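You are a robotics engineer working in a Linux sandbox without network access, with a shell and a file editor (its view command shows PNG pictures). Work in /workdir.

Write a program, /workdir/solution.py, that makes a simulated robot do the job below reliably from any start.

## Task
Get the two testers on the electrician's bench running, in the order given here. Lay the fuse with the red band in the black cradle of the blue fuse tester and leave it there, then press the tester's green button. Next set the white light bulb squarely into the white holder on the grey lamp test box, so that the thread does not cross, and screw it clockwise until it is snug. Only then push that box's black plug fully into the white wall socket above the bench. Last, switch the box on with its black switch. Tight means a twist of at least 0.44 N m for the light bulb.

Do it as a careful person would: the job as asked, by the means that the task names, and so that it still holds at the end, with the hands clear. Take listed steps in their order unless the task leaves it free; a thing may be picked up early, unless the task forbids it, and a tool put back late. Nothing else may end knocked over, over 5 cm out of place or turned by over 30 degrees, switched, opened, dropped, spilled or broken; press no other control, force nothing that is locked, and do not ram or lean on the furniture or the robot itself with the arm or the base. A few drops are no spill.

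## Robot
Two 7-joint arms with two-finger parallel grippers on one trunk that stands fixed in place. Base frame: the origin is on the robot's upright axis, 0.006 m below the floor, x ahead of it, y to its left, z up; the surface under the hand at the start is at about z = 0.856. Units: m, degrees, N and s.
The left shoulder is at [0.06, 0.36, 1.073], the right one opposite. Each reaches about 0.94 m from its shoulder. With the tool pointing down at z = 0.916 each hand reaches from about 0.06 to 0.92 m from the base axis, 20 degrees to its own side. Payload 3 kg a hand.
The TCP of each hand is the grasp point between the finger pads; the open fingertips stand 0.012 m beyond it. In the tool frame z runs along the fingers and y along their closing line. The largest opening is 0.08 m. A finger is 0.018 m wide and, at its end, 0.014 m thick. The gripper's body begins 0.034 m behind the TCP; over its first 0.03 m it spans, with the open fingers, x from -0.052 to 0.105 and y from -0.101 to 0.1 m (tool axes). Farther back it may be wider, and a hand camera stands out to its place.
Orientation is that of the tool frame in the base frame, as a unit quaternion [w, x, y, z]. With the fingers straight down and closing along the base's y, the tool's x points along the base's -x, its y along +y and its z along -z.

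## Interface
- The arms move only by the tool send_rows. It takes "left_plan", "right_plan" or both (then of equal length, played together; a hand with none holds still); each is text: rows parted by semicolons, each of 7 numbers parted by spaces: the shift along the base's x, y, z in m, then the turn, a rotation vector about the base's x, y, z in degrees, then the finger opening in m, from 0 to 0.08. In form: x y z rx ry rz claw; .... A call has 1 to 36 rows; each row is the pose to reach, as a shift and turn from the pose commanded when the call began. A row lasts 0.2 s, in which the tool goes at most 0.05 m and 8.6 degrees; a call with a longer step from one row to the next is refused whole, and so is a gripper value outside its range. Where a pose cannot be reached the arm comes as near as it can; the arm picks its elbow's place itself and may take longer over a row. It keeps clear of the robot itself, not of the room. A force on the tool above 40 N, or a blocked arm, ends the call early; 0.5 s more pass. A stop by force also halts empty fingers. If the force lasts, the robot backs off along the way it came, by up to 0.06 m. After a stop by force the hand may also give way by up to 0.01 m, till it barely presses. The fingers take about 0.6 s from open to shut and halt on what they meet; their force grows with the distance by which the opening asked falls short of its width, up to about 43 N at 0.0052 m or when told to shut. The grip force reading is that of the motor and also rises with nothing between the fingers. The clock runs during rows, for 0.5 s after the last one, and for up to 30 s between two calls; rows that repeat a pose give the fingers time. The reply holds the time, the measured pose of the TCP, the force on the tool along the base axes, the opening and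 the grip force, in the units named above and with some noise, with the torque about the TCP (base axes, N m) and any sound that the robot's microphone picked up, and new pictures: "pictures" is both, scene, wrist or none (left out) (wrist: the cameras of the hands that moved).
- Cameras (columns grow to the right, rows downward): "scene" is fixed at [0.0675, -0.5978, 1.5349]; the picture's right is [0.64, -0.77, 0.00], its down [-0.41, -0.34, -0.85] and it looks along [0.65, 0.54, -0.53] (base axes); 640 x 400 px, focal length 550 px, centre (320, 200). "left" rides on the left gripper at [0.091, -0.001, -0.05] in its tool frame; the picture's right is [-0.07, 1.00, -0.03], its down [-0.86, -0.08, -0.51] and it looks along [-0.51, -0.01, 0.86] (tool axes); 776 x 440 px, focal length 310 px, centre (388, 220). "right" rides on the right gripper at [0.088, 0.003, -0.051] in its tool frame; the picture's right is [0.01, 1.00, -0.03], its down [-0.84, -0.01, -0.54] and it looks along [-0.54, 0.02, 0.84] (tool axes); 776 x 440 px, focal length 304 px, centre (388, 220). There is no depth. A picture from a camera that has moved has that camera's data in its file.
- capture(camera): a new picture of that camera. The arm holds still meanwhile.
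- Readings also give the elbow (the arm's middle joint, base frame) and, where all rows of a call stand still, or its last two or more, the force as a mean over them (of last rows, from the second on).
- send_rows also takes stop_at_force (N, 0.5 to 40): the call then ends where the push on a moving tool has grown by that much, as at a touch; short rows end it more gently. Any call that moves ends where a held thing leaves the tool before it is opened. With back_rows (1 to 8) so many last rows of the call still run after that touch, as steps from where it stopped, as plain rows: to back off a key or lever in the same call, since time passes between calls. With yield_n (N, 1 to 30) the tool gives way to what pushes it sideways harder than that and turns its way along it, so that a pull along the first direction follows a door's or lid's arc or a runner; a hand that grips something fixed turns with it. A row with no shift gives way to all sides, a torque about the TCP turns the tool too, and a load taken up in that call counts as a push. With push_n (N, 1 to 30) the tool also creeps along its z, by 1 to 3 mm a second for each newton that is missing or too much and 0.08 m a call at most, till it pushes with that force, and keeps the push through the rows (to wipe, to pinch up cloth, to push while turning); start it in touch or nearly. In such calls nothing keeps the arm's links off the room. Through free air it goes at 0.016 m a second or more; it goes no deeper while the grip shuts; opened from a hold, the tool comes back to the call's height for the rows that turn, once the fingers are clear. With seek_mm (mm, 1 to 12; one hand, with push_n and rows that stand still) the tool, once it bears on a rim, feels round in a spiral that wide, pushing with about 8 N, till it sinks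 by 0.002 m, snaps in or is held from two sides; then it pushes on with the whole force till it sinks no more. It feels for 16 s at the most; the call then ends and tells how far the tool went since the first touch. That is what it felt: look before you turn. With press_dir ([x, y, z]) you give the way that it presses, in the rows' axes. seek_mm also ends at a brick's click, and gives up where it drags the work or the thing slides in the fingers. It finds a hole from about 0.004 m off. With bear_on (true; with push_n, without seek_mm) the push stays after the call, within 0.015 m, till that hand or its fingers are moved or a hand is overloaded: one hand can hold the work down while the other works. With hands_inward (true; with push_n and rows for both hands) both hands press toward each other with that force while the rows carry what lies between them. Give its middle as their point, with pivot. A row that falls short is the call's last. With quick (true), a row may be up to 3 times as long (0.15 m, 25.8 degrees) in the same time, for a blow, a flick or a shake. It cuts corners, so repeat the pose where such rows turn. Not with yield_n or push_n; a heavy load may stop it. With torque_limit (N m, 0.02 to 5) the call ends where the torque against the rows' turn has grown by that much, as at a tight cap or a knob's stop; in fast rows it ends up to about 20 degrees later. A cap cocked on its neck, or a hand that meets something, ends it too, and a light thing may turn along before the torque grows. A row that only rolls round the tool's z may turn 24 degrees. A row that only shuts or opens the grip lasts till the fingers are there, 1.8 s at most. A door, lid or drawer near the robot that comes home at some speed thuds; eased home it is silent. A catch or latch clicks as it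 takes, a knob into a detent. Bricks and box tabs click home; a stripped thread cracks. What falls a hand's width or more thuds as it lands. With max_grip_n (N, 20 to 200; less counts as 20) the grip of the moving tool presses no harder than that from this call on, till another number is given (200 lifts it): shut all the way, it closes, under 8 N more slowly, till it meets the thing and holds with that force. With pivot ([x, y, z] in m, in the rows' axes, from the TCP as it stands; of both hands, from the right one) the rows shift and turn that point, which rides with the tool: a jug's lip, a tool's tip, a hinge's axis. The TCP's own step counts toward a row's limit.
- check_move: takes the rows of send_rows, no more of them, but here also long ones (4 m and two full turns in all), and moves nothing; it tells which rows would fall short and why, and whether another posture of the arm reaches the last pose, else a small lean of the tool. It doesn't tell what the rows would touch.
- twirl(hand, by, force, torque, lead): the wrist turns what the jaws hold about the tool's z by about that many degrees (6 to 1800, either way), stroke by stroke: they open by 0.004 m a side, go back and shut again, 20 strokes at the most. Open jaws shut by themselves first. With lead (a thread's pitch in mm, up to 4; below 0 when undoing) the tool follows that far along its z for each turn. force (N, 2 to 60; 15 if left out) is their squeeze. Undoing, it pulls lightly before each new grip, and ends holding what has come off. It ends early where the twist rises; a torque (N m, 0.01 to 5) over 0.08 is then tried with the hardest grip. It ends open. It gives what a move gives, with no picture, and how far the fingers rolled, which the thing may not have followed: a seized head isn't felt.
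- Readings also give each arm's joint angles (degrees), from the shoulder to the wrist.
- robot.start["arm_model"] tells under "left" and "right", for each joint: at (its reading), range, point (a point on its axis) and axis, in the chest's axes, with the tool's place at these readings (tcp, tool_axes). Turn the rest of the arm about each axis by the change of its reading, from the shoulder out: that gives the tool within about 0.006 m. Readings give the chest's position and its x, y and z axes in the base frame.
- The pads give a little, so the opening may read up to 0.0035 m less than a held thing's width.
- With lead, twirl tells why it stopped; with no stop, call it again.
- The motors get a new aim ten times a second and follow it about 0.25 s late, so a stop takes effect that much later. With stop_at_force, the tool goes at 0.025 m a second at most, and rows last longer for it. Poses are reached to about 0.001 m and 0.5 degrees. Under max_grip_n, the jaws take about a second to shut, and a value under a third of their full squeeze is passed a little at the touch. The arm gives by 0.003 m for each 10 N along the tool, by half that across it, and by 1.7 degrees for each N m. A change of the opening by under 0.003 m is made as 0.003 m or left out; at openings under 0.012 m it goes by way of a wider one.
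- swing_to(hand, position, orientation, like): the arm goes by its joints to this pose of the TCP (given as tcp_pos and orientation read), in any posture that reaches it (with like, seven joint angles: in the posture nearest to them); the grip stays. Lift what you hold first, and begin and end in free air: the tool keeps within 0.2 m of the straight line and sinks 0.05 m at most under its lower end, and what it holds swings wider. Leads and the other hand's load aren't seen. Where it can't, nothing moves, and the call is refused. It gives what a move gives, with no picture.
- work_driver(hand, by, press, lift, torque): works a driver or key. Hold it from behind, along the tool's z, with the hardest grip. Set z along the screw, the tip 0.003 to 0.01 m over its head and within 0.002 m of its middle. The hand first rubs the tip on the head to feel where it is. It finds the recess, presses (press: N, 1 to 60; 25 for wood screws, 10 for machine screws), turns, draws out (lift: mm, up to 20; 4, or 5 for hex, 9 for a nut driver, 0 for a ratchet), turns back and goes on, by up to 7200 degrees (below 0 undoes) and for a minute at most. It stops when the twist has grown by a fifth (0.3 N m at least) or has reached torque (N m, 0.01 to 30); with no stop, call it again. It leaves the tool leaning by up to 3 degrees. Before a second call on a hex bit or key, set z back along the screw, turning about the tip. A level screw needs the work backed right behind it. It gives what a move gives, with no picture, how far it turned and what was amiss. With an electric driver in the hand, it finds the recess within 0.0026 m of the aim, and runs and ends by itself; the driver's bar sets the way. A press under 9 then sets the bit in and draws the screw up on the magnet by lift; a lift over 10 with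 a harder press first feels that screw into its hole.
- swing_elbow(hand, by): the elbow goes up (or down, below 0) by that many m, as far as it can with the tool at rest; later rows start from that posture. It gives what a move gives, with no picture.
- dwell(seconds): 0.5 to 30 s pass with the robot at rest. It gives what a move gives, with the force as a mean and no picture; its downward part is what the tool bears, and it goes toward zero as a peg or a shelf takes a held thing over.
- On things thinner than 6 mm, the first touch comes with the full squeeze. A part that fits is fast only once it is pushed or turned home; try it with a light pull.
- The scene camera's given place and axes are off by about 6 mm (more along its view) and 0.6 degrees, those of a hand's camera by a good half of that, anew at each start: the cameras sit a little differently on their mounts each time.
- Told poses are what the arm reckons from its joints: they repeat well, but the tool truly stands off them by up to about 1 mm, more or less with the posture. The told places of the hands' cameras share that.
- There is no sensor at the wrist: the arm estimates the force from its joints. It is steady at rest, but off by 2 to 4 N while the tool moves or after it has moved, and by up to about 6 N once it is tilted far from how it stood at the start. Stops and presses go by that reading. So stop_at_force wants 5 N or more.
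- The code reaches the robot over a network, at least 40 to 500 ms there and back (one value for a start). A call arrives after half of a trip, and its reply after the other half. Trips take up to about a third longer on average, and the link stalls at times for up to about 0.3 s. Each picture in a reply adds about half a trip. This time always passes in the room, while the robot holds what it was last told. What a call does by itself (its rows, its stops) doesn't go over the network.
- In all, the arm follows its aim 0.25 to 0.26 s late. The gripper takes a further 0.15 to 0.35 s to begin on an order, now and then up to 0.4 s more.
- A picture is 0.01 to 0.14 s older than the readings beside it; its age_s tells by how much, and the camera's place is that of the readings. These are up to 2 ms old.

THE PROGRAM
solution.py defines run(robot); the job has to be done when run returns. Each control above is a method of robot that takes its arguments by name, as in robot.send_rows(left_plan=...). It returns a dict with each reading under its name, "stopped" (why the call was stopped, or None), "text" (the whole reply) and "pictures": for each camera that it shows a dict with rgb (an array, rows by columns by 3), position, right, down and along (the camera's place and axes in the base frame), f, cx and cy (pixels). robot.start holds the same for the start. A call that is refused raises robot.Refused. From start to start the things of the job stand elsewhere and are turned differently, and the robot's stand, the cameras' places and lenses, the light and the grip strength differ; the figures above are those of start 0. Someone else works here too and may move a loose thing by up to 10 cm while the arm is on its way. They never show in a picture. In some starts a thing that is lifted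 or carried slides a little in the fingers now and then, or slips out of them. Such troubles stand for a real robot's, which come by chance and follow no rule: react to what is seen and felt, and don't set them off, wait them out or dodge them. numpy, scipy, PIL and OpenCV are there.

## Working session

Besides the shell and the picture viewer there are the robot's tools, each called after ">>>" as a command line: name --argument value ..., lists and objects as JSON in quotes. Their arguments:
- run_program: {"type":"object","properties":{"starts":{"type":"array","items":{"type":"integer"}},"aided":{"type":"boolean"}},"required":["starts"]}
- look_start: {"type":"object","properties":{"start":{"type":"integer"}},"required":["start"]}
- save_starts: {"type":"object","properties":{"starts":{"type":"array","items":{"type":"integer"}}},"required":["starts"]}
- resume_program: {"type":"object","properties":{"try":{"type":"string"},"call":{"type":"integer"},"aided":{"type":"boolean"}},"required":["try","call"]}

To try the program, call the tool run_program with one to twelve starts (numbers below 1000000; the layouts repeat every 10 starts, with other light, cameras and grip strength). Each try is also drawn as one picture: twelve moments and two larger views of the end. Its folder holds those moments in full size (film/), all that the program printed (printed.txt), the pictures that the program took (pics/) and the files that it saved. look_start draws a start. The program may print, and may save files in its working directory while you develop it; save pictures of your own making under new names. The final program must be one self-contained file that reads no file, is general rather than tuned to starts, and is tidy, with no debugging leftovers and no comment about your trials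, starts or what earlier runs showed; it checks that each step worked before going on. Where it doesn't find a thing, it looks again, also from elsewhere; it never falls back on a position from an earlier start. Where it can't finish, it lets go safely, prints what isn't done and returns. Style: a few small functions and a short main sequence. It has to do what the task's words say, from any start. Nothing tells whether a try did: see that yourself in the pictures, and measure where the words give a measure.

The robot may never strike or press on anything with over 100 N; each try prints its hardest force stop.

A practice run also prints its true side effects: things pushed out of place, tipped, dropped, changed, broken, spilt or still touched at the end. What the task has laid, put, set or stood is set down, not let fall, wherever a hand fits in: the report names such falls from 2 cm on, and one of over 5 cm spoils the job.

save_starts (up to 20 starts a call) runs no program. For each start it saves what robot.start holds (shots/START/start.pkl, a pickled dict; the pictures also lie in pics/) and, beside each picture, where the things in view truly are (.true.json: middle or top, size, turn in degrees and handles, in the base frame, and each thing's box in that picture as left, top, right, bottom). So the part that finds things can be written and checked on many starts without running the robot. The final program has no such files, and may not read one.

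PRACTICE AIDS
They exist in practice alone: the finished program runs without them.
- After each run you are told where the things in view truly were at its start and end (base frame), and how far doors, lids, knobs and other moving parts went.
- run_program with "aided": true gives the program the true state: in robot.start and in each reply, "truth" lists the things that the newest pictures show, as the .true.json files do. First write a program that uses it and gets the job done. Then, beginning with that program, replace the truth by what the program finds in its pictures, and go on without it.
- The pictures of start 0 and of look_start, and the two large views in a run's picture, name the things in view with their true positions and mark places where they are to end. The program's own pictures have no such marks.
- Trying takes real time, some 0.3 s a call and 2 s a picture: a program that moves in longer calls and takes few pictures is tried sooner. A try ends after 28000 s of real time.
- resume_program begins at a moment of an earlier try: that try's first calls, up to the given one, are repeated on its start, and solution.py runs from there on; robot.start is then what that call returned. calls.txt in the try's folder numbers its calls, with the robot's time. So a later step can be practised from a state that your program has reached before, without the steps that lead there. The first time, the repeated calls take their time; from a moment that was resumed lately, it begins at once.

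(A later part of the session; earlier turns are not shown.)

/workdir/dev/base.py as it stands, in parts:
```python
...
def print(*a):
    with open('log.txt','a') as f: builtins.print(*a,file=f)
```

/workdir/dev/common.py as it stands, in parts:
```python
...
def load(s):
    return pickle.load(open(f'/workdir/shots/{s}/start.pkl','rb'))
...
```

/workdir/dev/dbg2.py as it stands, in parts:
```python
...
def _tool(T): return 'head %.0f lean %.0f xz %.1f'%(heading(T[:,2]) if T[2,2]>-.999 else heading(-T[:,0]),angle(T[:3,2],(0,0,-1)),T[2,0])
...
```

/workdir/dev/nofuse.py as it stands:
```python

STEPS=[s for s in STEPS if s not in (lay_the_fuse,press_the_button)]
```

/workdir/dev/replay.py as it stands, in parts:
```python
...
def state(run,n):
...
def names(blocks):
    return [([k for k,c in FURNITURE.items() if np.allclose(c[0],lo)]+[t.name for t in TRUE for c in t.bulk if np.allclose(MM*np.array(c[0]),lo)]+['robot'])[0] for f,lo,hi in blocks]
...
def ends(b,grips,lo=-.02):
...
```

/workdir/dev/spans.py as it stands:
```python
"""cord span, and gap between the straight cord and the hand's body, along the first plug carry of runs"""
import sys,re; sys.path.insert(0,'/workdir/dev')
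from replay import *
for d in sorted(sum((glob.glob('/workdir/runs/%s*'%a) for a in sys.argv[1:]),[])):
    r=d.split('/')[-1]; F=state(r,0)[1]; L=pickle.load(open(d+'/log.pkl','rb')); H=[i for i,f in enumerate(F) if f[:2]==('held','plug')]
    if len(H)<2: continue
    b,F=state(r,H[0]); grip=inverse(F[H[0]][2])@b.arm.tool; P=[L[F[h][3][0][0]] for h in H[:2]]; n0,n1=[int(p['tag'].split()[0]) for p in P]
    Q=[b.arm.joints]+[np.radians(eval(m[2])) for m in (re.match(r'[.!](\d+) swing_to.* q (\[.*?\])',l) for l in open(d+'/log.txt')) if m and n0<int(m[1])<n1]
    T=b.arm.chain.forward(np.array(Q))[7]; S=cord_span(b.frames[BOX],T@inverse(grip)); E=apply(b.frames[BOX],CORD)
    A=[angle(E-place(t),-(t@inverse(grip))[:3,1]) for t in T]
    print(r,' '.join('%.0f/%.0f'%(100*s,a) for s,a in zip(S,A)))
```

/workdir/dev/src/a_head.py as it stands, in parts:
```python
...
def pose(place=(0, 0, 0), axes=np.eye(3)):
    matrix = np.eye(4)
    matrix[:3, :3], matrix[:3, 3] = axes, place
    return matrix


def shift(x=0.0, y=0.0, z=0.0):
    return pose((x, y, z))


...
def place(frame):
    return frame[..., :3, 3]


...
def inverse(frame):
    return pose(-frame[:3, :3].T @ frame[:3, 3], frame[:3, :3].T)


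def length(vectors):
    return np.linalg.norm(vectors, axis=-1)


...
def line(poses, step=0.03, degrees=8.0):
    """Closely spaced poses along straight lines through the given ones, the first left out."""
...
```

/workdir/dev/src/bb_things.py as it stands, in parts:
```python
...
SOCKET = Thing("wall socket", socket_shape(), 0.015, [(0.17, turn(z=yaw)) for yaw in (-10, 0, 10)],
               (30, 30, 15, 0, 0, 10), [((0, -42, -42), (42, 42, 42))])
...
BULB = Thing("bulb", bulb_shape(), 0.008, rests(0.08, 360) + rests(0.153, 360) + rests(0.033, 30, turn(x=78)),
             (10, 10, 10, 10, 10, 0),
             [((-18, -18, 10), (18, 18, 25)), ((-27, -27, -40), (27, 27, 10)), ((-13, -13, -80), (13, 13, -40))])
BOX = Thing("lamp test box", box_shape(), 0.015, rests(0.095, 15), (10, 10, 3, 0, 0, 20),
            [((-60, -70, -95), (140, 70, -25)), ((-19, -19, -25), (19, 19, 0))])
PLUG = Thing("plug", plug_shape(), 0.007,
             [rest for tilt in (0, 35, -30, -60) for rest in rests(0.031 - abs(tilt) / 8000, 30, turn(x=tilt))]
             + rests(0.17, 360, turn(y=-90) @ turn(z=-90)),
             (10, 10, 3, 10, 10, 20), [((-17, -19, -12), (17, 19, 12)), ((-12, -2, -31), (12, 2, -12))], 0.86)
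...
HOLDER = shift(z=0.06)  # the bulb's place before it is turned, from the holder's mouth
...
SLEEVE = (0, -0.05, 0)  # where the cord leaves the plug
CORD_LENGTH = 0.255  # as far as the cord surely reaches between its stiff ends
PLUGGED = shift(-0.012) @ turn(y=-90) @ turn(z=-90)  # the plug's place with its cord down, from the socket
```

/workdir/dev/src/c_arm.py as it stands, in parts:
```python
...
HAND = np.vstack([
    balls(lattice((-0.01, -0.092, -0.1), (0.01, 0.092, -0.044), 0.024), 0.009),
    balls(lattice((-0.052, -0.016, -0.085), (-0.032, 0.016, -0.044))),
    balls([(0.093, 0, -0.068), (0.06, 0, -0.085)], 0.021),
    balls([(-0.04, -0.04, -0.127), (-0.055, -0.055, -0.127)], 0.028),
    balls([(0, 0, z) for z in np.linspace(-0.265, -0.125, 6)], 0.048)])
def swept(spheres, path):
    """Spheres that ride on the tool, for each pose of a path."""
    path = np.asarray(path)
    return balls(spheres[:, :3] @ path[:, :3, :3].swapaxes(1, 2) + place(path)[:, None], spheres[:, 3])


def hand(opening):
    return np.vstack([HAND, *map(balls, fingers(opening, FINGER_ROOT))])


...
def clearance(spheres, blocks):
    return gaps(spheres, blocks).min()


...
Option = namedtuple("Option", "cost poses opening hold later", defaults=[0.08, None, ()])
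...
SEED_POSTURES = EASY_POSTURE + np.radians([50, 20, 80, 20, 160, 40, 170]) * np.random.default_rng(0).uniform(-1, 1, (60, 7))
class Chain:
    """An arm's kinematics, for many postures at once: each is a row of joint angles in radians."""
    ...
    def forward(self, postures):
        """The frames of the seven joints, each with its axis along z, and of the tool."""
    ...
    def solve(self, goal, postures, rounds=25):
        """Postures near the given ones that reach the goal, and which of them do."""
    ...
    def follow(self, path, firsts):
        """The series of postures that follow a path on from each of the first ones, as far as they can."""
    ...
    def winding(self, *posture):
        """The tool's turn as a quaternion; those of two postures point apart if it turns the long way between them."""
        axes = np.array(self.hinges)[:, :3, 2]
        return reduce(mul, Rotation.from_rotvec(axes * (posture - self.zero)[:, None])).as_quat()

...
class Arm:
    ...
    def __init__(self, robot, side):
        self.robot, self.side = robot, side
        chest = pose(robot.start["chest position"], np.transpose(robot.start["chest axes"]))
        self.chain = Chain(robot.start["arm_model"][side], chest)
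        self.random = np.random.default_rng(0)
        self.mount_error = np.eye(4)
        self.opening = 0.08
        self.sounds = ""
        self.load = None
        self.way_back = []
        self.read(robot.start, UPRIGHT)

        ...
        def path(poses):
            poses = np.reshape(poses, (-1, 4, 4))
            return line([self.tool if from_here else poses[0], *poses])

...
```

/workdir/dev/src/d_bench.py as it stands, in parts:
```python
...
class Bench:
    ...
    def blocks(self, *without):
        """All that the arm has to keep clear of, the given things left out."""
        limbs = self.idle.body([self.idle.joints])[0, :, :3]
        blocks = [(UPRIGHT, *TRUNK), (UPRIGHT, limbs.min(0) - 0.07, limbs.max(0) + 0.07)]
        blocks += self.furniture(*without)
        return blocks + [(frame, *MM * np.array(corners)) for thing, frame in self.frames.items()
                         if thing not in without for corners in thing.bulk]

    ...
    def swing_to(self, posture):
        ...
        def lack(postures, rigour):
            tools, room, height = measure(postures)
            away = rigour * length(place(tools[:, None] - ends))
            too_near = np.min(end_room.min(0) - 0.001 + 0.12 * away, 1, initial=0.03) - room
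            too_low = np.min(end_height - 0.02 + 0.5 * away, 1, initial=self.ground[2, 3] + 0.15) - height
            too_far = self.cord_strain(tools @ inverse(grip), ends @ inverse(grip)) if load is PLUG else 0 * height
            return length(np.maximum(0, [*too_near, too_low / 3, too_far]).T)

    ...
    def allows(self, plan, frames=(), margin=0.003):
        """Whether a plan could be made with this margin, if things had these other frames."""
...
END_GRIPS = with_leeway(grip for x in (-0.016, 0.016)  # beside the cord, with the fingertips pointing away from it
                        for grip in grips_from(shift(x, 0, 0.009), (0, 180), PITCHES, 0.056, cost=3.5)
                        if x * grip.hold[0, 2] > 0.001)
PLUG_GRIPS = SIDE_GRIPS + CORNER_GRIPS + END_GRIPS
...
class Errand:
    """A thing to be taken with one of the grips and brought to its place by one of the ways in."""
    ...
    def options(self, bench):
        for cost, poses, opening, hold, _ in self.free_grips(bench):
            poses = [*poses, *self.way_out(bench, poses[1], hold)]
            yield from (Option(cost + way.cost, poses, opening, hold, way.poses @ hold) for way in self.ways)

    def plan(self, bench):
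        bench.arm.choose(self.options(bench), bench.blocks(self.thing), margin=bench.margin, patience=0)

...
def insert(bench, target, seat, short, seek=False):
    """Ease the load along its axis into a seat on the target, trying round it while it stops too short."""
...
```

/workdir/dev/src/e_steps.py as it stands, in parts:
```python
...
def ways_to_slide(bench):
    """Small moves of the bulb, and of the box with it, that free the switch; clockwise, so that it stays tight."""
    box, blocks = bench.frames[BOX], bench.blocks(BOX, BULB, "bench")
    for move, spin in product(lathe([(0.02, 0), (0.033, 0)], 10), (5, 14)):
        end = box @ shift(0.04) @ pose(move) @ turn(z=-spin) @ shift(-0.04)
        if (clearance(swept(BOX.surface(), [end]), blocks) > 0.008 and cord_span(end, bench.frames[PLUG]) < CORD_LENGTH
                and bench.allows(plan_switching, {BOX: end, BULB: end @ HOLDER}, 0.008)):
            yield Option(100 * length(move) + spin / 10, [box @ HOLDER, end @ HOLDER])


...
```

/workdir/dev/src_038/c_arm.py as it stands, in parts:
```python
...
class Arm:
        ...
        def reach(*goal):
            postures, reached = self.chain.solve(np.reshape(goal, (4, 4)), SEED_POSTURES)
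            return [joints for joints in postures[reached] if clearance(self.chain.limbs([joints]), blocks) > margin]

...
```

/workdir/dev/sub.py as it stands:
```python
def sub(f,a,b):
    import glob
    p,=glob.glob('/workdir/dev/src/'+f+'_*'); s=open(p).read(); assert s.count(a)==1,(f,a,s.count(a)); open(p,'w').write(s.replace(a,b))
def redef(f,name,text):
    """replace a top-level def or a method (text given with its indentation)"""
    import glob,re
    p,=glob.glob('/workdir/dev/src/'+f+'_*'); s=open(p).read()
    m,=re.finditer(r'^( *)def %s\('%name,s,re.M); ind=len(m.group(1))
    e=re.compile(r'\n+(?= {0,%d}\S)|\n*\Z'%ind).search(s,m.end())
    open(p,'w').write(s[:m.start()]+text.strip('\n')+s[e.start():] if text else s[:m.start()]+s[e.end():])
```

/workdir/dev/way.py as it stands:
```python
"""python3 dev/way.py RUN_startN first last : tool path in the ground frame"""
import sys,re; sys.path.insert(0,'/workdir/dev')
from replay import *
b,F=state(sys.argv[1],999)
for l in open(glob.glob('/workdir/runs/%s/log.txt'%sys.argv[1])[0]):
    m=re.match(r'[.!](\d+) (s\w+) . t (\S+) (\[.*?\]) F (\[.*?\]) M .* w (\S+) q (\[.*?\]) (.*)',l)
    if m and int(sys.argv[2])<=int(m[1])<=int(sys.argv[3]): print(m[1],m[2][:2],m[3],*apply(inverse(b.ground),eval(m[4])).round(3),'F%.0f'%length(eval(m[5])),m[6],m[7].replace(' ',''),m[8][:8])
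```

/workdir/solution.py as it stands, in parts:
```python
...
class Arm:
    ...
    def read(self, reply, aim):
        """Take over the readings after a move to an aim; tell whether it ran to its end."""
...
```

```bash
cd /workdir && cat >> dev/spans.py <<'EOF'
    out=[]
    for q0,q1 in zip(Q,Q[1:]):
        T=b.arm.chain.forward(np.linspace(q0,q1,6))[7]; C=np.linspace(E,place(T@inverse(grip)@pose(SLEEVE)),20,axis=1); H=swept(HAND,T)
        g=length(C[:,:,None]-H[:,None,:,:3])-H[:,None,:,3]; bl=b.blocks(PLUG,'bench'); b.frames[BULB]=b.frames[BOX]@HOLDER; h=[clearance(swept(hand(.04),T),[k]) for k in bl]
        out.append('%.0f/%s%.0f'%(1000*g.min(),names(bl)[np.argmin(h)][:2],1000*min(h)))
    print('    ',*out)
EOF
python3 dev/spans.py 038_start[038] 040_start8 | grep -v start; cat > /tmp/c.py <<'EOF'
import sys; sys.path.insert(0,'/workdir/dev')
from replay import *
for r in ('040_start4','040_start7'):
    b,F=state(r,11); b.frames[BULB]=b.frames[BOX]@HOLDER; print(r); ends(b,PLUG_GRIPS,-.004)
EOF
python3 /tmp/c.py
```

```text
     68/pa33 68/wa42 68/wa41 68/wa51
     84/pa37 84/wa63 84/wa29 84/wa27 84/wa35
     55/la11 61/ba9 63/ba8 64/ba9 64/ba17 66/ba20 67/dr20 68/dr20 68/dr12 68/dr12 68/dr15 68/dr21 68/bu18 68/bu9 68/bu10 68/bu3
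     55/la11 64/la18 68/dr21 68/bu21 68/bu23 68/dr23 68/dr27 68/dr18 68/dr14 68/bu15 68/bu13 68/bu27 68/bu23 68/bu19
040_start4
   25/45/-0.6 -34/90/-0.0 ['8 bench / 60 bench', '35 wall s / 44 drawer', '49 wall s / 48 drawer']
   33/36/-0.5 -24/90/-0.0 ['11 wall s / 86 drawer', '38 wall s / 54 drawer', '61 wall s / 59 drawer']
   -19/40/-0.6 -36/61/+0.4 ['16 bench / 81 bench', '3 drawer / 66 drawer', '13 drawer / 75 drawer']
   -11/31/-0.4 -26/66/+0.5 ['15 back w / 97 bench', '30 wall s / 89 drawer', '46 wall s / 98 bench']
   2/23/-0.3 -17/71/+0.6 ['10 back w / 112 lamp t', '33 wall s / 94 socket', '56 wall s / 82 drawer']
   26/18/-0.1 -9/77/+0.6 ['4 back w / 90 drawer', '36 wall s / 85 drawer', '59 wall s / 81 drawer']
   -19/40/+0.6 -36/61/-0.4 ['8 wall s / 75 bench', '2 drawer / 72 drawer', '10 drawer / 79 lamp t']
040_start7
   -14/45/-0.7 -25/90/-0.0 ['7 bench / 70 bench', '38 wall s / 55 drawer', '61 wall s / 67 drawer']
   -12/35/-0.6 -15/90/-0.0 ['16 lamp t / 76 lamp t', '41 wall s / 72 drawer', '64 wall s / 74 parts ']
   24/6/-0.1 15/90/-0.0 ['8 wall s unreach', '44 wall s / 101 drawer', '67 wall s / 109 drawer']
```

```bash
cd /workdir && sed -i "s/A=\[angle(E-place(t),-(t@inverse(grip))\[:3,1\]) for t in T\]/A=100*length(E-place(T@inverse(grip)@pose(SLEEVE)))/" dev/spans.py; python3 dev/spans.py 038_start[0368] 040_start8 | grep start; cat > /tmp/c.py <<'EOF'
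import sys; sys.path.insert(0,'/workdir/dev')
from replay import *
print(load(0)['arm_model']['right']['range'])
for r in ('040_start4','040_start7'):
    b,F=state(r,11); b.frames[BULB]=b.frames[BOX]@HOLDER; print(r); C=b.arm.chain
    e=Errand(PLUG, PLUG_GRIPS, [Option(0, b.frames[SOCKET] @ PLUGGED @ [shift(z=0.028), shift(z=0.005)])])
    for o in e.options(b):
        out=[]
        for P in (o.poses,o.later):
            S,ok=C.solve(P[0],SEED_POSTURES); S=C.follow(line([P[0],*P]),S[ok]); S=sorted(S,key=C.strain); k={}
            for s in S: k.setdefault((s[0][5]>0,C.winding(*s[0])@C.winding(*S[0][0])>0),np.degrees(s[0][4:]).round().astype(int).tolist())
            out.append(str(list(k.values())).replace(' ',''))
        print('%.1f'%o.cost,plan._tool(o.poses[1]),plan._tool(o.later[0]),*out)
    print(b.allows(e.plan))
EOF
python3 /tmp/c.py
```

```text
038_start0 23/21 22/22 22/22 22/22 24/24
038_start3 22/20 22/21 24/23 23/22 22/21 21/21
038_start6 23/21 22/19 20/16 17/16 16/16 17/17 17/17
038_start8 14/14 15/15 15/15 21/21 26/26 24/24 22/22 22/22 21/21 16/16 13/13 15/15 18/18 22/22 17/17 15/15 13/13
040_start8 14/14 15/15 14/14 14/14 17/17 25/25 24/24 23/23 15/15 19/19 20/20 20/20 17/17 15/15 12/12
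[[-164.0, 164.0], [-99.0, 99.0], [-164.0, 164.0], [6.0, 174.0], [-164.0, 164.0], [-33.0, 179.0], [-209.0, 119.0]]
040_start4
3.8 -19/40/+0.6 -36/61/-0.4 [[-47,23,-89]] [[-77,35,37]]
4.5 52/65/+0.9 -36/119/+0.4 [[84,45,79]] [[-142,84,29],[151,88,-8]]
3.0 26/18/-0.1 -9/77/+0.6 [[3,53,43]] [[-146,17,-80],[-1,-27,-177],[154,7,49]]
3.2 2/23/-0.3 -17/71/+0.6 [[0,37,48]] [[-117,20,-109],[-55,-14,-118],[79,-12,96],[105,5,99]]
3.5 -11/31/-0.4 -26/66/+0.5 [[-13,26,62]] [[-96,27,-129]]
3.8 -19/40/-0.6 -36/61/+0.4 [[-43,22,89]] [[-75,34,-143]]
4.5 -19/40/-0.6 -36/61/+0.4 [[-44,22,89]] [[-76,34,-142]]
4.2 33/36/-0.5 -24/90/-0.0 [[24,27,-15]] [[-135,41,-120]]
4.5 25/45/-0.6 -34/90/-0.0 [[11,8,-11]] [[-122,50,-131]]
True
040_start7
2.8 64/65/+0.9 5/150/+0.5 [[61,53,62]] []
3.5 64/65/+0.9 5/150/+0.5 [[79,61,59]] [[147,99,0],[-147,99,26]]
5.8 64/65/+0.9 5/150/+0.5 [[73,59,59]] [[146,99,0],[-147,99,25]]
2.5 61/56/+0.8 5/140/+0.6 [[65,51,67]] [[145,89,-4],[-147,90,29]]
2.8 53/57/+0.8 -6/139/+0.6 [[70,41,60]] [[-145,89,25],[146,89,-8]]
4.8 61/56/+0.8 5/140/+0.6 [[71,54,65]] [[145,90,-3],[-146,90,29]]
5.0 53/57/+0.8 -6/139/+0.6 [[71,42,59]] [[-145,89,25],[146,90,-8]]
4.8 48/48/+0.7 -4/129/+0.7 [[61,35,69]] [[-147,80,27],[147,80,-14]]
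5.0 40/52/+0.7 -13/129/+0.8 [[75,29,49]] [[-146,81,10],[147,82,-29]]
3.8 24/6/-0.1 15/90/-0.0 [] [[153,28,-97]]
4.0 -12/35/-0.6 -15/90/-0.0 [[-22,23,45]] [[-147,36,-108]]
4.2 -14/45/-0.7 -25/90/-0.0 [[-5,7,43]] [[-132,43,-122]]
False
```

```bash
cd /workdir
cat > /tmp/e.py <<'EOF'
import sys; sys.path.insert(0,'dev')
from sub import *
sub('d','self.cord_strain(tools @ inverse(grip), ends @ inverse(grip)) if','self.cord_strain(tools @ inverse(grip), ends @ inverse(grip), rigour) if')
redef('d','cord_strain','''
    def cord_strain(self, plugs, reached, rigour=0):
        """By how much these frames of the plug might overstretch the cord, given some that it does reach."""
        span = partial(cord_span, self.frames[BOX])
        return span(plugs) - max(CORD_LENGTH - 0.09 * rigour, *span(reached) + 0.004)
''')
sub('e','(5, 14)):','(5, 14, 25)):')
EOF
python3 /tmp/e.py; dev/pp all 8 18 0 2 3 5 6 9| sed 's/first.*o80 [0-9]s] <L[^>]*>//; s/\[[^[]*o30.*calls//'; dev/mk dev/nofuse.py
```

```text
ok  18 all  <1526 r0.78 s8 d7 7s> [c5.5 12/41/+0.6>7/50/-0.8 gap7/17 o50 0s] <L2382 r0.54 s10 d6 12s> [c2.5 68/0/-0.0>63/0/-0.0 gap37 o80 2s] slide -5deg [-0.012 -0.016]  108 37s
ok  8 all  <1837 r0.61 s5 d5 5s> [c5.5 12/41/+0.6>7/50/-0.8 gap7/17 o50 0s] <L2953 r0.48 s10 d8 16s> [c2.5 68/0/-0.0>63/0/-0.0 gap37 o80 2s] slide -5deg [-0.019 -0.006]  110 44s
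ok  0 all  [c0.8 62/30/-0.5>7/60/+0.9 gap27/33 o50 1s] <L3 r1.00 s2 d4 0s>  90 8s
ok  2 all  [c3.0 79/20/-0.3>10/77/+0.6 gap39/8 o68 0s] <L540 r1.00 s8 d7 2s> <538 r0.88 s4 d9 3s>  86 14s
ok  3 all  [c3.0 40/44/-0.6>-11/60/+0.9 gap8/32 o50 0s] <L97 r1.00 s5 d4 0s> [c3.5 -4/40/-0.6>-9/40/-0.6 gap23 o80 2s] slide -5deg [-0.019  0.006]  124 20s
ok  5 all  [c1.4 -62/21/-0.3>3/70/+0.9 gap11/24 o50 1s] <L3 r1.00 s2 d4 0s>  95 10s
ok  9 all  [c2.1 62/50/+0.8>17/41/-0.6 gap14/24 o50 1s] <L68 r1.00 s4 d4 0s>  95 10s
ok  6 all  [c2.0 55/17/-0.2>12/100/-1.0 gap14/10 o50 0s] <L61 r1.00 s4 d6 0s> [c3.9 30/20/-0.3>16/20/-0.3 gap17 o80 1s] slide -14deg [-0.019 -0.006]  109 14s
```

```bash
cd /workdir && ls dev dev/src && wc -l dev/src/*.py solution.py && cat dev/mk && python3 -c "import ast;ast.parse(open('solution.py').read())"
```

```text
dev:
ba.py
base.py
cases.py
common.py
crop.py
dbg.py
dbg2.py
e1.py
e2.py
e3.py
e4.py
e5.py
e6.py
e7.py
e8.py
e9.py
e_steps_shove.py
fits.py
kin.py
layouts.pkl
lg
mk
mont.py
nofuse.py
pics.py
plan.py
pp
replay.py
restore.py
routes.pkl
routes.py
spans.py
src
src_017
src_020
src_022
src_023
src_025
src_027
src_033
src_034
src_038
src_038b
sub.py
t_find.py
t_held.py
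tr.py
tune1.py
vis.py
way.py
ways.py
why.py
x0.py
x1.py
x_seek.py
x_slide.py

dev/src:
a_head.py
b_vision.py
bb_things.py
c_arm.py
d_bench.py
e_steps.py
   109 dev/src/a_head.py
   194 dev/src/b_vision.py
    93 dev/src/bb_things.py
   313 dev/src/c_arm.py
   388 dev/src/d_bench.py
   228 dev/src/e_steps.py
  1443 solution.py
  2768 total
#!/bin/bash
# usage: dev/mk [extra files]  -> solution.py (with debug hooks);  dev/mk final -> clean
cd /workdir; if [ "$1" = final ]; then cat dev/src/a_* dev/src/b_* dev/src/bb_* dev/src/[c-e]_* > solution.py; else cat dev/src/a_* dev/src/b_* dev/src/bb_* dev/src/[c-e]_* "$@" dev/dbg.py dev/dbg2.py > solution.py; fi; python3 -B -c "import solution"
```

```bash
cd /workdir && cat dev/src/e_steps.py | sed -n 1,480p
```

```text
# ---------------------------------------------------------------- the steps

SNUG = 0.68  # N m: the twist that is asked for, and the noise of its reading on top


def find_the_bench(bench):
    """Draw both hands back, check their cameras and find the wall socket, from which the room is laid out."""
    def lookout(arm, y):
        return shift(y=y) @ rest_pose(arm) @ turn(*arm.random.uniform(-1, 1, 3) * (0, 5, 12))

    views = []
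    for arm in (bench.idle, bench.arm):
        arm.move(lookout(arm, 0))
        arm.calibrate()
    for y in (-0.12, 0.05, 0.22):
        bench.arm.move(lookout(bench.arm, y))
        views.append(bench.arm.look())
    match = SOCKET.fit(views, SOCKET.guesses(views, shift(z=0.856), (0.6, -1), (1.2, 0.2)))
    if not match:
        raise Failed("the wall socket is nowhere to be seen")
    bench.frames[SOCKET], bench.ground = match.frame, raised(match.frame, -0.17)
    bench.notice([BOX, BULB, PLUG], views, place(bench.ground), 0.6)
    bench.survey(BOX, BULB, PLUG)
    bench.ground = raised(bench.locate(SOCKET, 35, 3), -0.17)


def ways_to_cradle(tester):
    return [Option(0, [raised(tester @ CRADLE @ turn(z=end), up) for up in (0.03, 0.009)]) for end in (0, 180)]


def lay_the_fuse(bench):
    def in_cradle():
        fuse = bench.locate(FUSE, beside=(BLUE_FUSE, YELLOW_FUSE))
        return np.all(np.abs(place(inverse(bench.frames[TESTER] @ CRADLE) @ fuse)) < (0.007, 0.011, 0.006))

    arm, errand = bench.use("left"), Errand(FUSE, FUSE_GRIPS, ways_to_cradle(bench.locate(TESTER)))
    if in_cradle():
        return
    make_way(bench, errand, BULB, BULB_GRIPS, partial(open_places, thing=BULB))
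    insert(bench, TESTER, raised(errand.fetch(bench)[-1], -0.009), 0.012)
    arm.move(raised(arm.aim, 0.001))
    let_go(bench)
    if not in_cradle():
        raise Failed("the fuse does not lie in the cradle")


def press_the_button(bench):
    if not press(bench, TESTER, UPRIGHT, [0], (10, 20, 32), "click"):
        raise Failed("the button does not click")


def ways_to_holder(box):
    """Ways to lower the bulb into the holder and to turn it there by a stroke."""
    return [Option(60 / stroke, box @ HOLDER @ turn(z=side) @ [shift(z=0.03), UPRIGHT, turn(z=-stroke)])
            for side, stroke in product(range(0, 360, 30), (70, 50, 35))]


def reach_for_the_bulb(bench, ways):
    """Bring the open hand before the seated bulb; return the poses that take it through the last leg of a way."""
    options = [Option(way.cost + grip.cost, [*way.poses[-2] @ grip.poses, way.poses[-1] @ grip.hold])
               for way, (grip,) in product(ways, BULB_GRIPS)]
    return bench.begin(options, BULB).poses[1:]


def twist(arm, start, end, press):
    """Grip the bulb, press it down and turn it toward a pose till it resists; return by how many degrees."""
    arm.move(start)
    arm.grip(0)
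    arm.move(raised(start, -press))
    arm.play(line([arm.aim, raised(end, -press - 0.001)], degrees=2), torque_limit=SNUG)
    turned = length(difference(start, arm.tool)[1])
    arm.grip(0.074)
    return turned


def screw(bench, start, end):
    """Turn the bulb in strokes till it resists from the start of one. Pressing keeps the box from turning along."""
    for _ in range(20):
        turned = twist(bench.arm, start, end, 0.006 if bench.screwed else 0.001)
        bench.screwed += turned
        if turned < 7:
            break
    else:
        raise Failed("the bulb does not get snug")
    if bench.screwed < 140:
        while bench.screwed > -30:
            bench.screwed -= max(10, twist(bench.arm, end, start, -0.001))
        bench.screwed = 0
        raise Failed("the bulb's thread was crossed")


def fit_the_bulb(bench):
    arm, ways = bench.use("right"), ways_to_holder(bench.locate(BOX))
    bulb = bench.locate(BULB, 15)
    if bulb[2, 2] > 0.95:
        bench.frames[BULB] = pose(place(bulb))
    if bench.screwed:
        start, end = reach_for_the_bulb(bench, ways[:3])
    else:
        _, seat, turned = Errand(BULB, BULB_GRIPS, ways).fetch(bench)
        insert(bench, BOX, seat, 0.006)
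        bulb = bench.frames[BULB] = pose(place(arm.aim @ inverse(arm.load[1])))
        arm.load, start, end = None, arm.aim, bulb @ inverse(seat) @ turned @ inverse(bulb) @ arm.aim
    screw(bench, start, end)
    withdraw(bench, BULB)


def plug_places(bench):
    reached = [bench.frames[PLUG], bench.frames[SOCKET] @ PLUGGED]
    return [plug for plug in open_places(bench, PLUG, 0.14, 90) if bench.cord_strain(plug, reached) < 0]


def fetch_the_plug(bench):
    """Bring the plug before the socket, by way of a handier place if need be."""
    errand = Errand(PLUG, PLUG_GRIPS, [Option(0, bench.frames[SOCKET] @ PLUGGED @ [shift(z=0.028), shift(z=0.005)])])
    for give in (0, 0.012, -0.012):  # the box slides at a touch, so the hand may pass this much closer to the bulb
        bulb = pose(give * bench.ground[:3, 1]) @ bench.frames[BOX] @ HOLDER
        if bench.allows(errand.plan, {BULB: bulb}):
            bench.frames[BULB] = bulb
            break
    make_way(bench, errand, PLUG, PLUG_GRIPS, plug_places, [shift(z=-0.006) @ turn(x=-45), turn(z=8), turn(z=-8)])
    errand.fetch(bench)


def rock_home(arm):
    """Rock the plug on its pins under a firm push, wider each time, till it snaps in."""
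    for degrees in (2.5, 4):
        if "snap" not in arm.sounds:
            pins = arm.aim @ inverse(arm.load[1]) @ shift(z=-0.02)
            tilts = [*lathe([(degrees, 0)] * 2, 12), (0, 0, 0)]
            arm.push([pins @ turn(*tilt) @ inverse(pins) @ arm.aim for tilt in tilts], -pins[:3, 2], 30)


def plug_in(bench):
    def proud():
        """By how much the plug stands out of the socket."""
        plug = inverse(bench.frames[SOCKET] @ PLUGGED) @ bench.locate(PLUG, 25, 3)
        return plug[2, 3] if length(place(plug)) < 0.02 else np.inf

    if proud() == np.inf:
        fetch_the_plug(bench)
        bench.arm.sounds = ""
        insert(bench, SOCKET, bench.frames[SOCKET] @ PLUGGED, 0.015, seek=True)
        rock_home(bench.arm)
        let_go(bench)
    if "snap" not in bench.arm.sounds or proud() > 0.003:
        if proud() < np.inf:
            press(bench, PLUG, shift(z=0.012), (-20, 20), [38], "snap")
        if proud() > 0.003:
            raise Failed("the plug is not fully in")


def ways_to_switch(box):
    """Ways to pinch the lever and raise it by turning the hand about its pivot."""
    ways = []
    for pitch, roll, twist in product(range(15, 56, 5), (0, 180), (0, -15, 15)):
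        pinch = turn(x=25) @ shift(y=-0.025) @ turn(y=twist) @ turn(x=-25) @ lean(90, pitch, roll)
        poses = [pinch @ shift(z=-0.05), *(turn(x=-up) @ pinch for up in range(0, 37, 9))]
        poses.append(shift(y=-0.04, z=0.01) @ poses[-1])
        ways.append(Option(abs(pitch - 40) / 40 + abs(twist) / 10, box @ SWITCH @ poses, 0.03))
    return ways


def plan_switching(bench):
    bench.arm.choose(ways_to_switch(bench.frames[BOX]), bench.blocks(), margin=bench.margin, patience=0)


def ways_to_slide(bench):
    """Small moves of the bulb, and of the box with it, that free the switch; clockwise, so that it stays tight."""
    box, blocks = bench.frames[BOX], bench.blocks(BOX, BULB, "bench")
    for move, spin in product(lathe([(0.02, 0), (0.033, 0)], 10), (5, 14, 25)):
        end = box @ shift(0.04) @ pose(move) @ turn(z=-spin) @ shift(-0.04)
        if (clearance(swept(BOX.surface(), [end]), blocks) > 0.008 and cord_span(end, bench.frames[PLUG]) < CORD_LENGTH
                and bench.allows(plan_switching, {BOX: end, BULB: end @ HOLDER}, 0.008)):
            yield Option(100 * length(move) + spin / 10, [box @ HOLDER, end @ HOLDER])


def slide_the_box(bench):
    start, end = reach_for_the_bulb(bench, ways_to_slide(bench))
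    bench.arm.move(start)
    bench.arm.grip(0)
    bench.arm.feel(end, 15)
    withdraw(bench, BULB)
    bench.frames[BULB] = bench.locate(BOX, 20) @ HOLDER


def switch_on(bench):
    def lit():
        bulb = place(bench.frames[BOX] @ HOLDER)
        return any(view.glows(bulb) for view in bench.look_at(bulb, 0.25, 20, 2, BULB))

    if lit():
        return
    bench.locate(BOX, 20)
    if not bench.allows(plan_switching):
        slide_the_box(bench)
    way = bench.begin(ways_to_switch(bench.frames[BOX]))
    bench.arm.feel(way.poses[1], 8)
    bench.arm.grip(0)
    bench.arm.move(*way.poses[2:-1], step=0.003, degrees=4)
    bench.arm.grip(way.opening)
    bench.arm.move(way.poses[-1], step=0.01)
    if not lit():
        raise Failed("the bulb does not light")


def persist(step, bench, attempts=5):
    """Try a step till it works; return what went wrong last if it never does."""
    for _ in range(attempts):
        try:
            recover(bench)
            return step(bench)
        except bench.mishaps as error:
            trouble = error
    return trouble


STEPS = [find_the_bench, lay_the_fuse, press_the_button, fit_the_bulb, plug_in, switch_on]


def run(robot):
    bench = Bench(robot)
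    for number, step in enumerate(STEPS):
        trouble = persist(step, bench)
        if trouble:
            print(f"Not done, as {trouble}:", ", ".join(left.__name__.replace("_", " ") for left in STEPS[number:]))
            break
    persist(Bench.park, bench)
```

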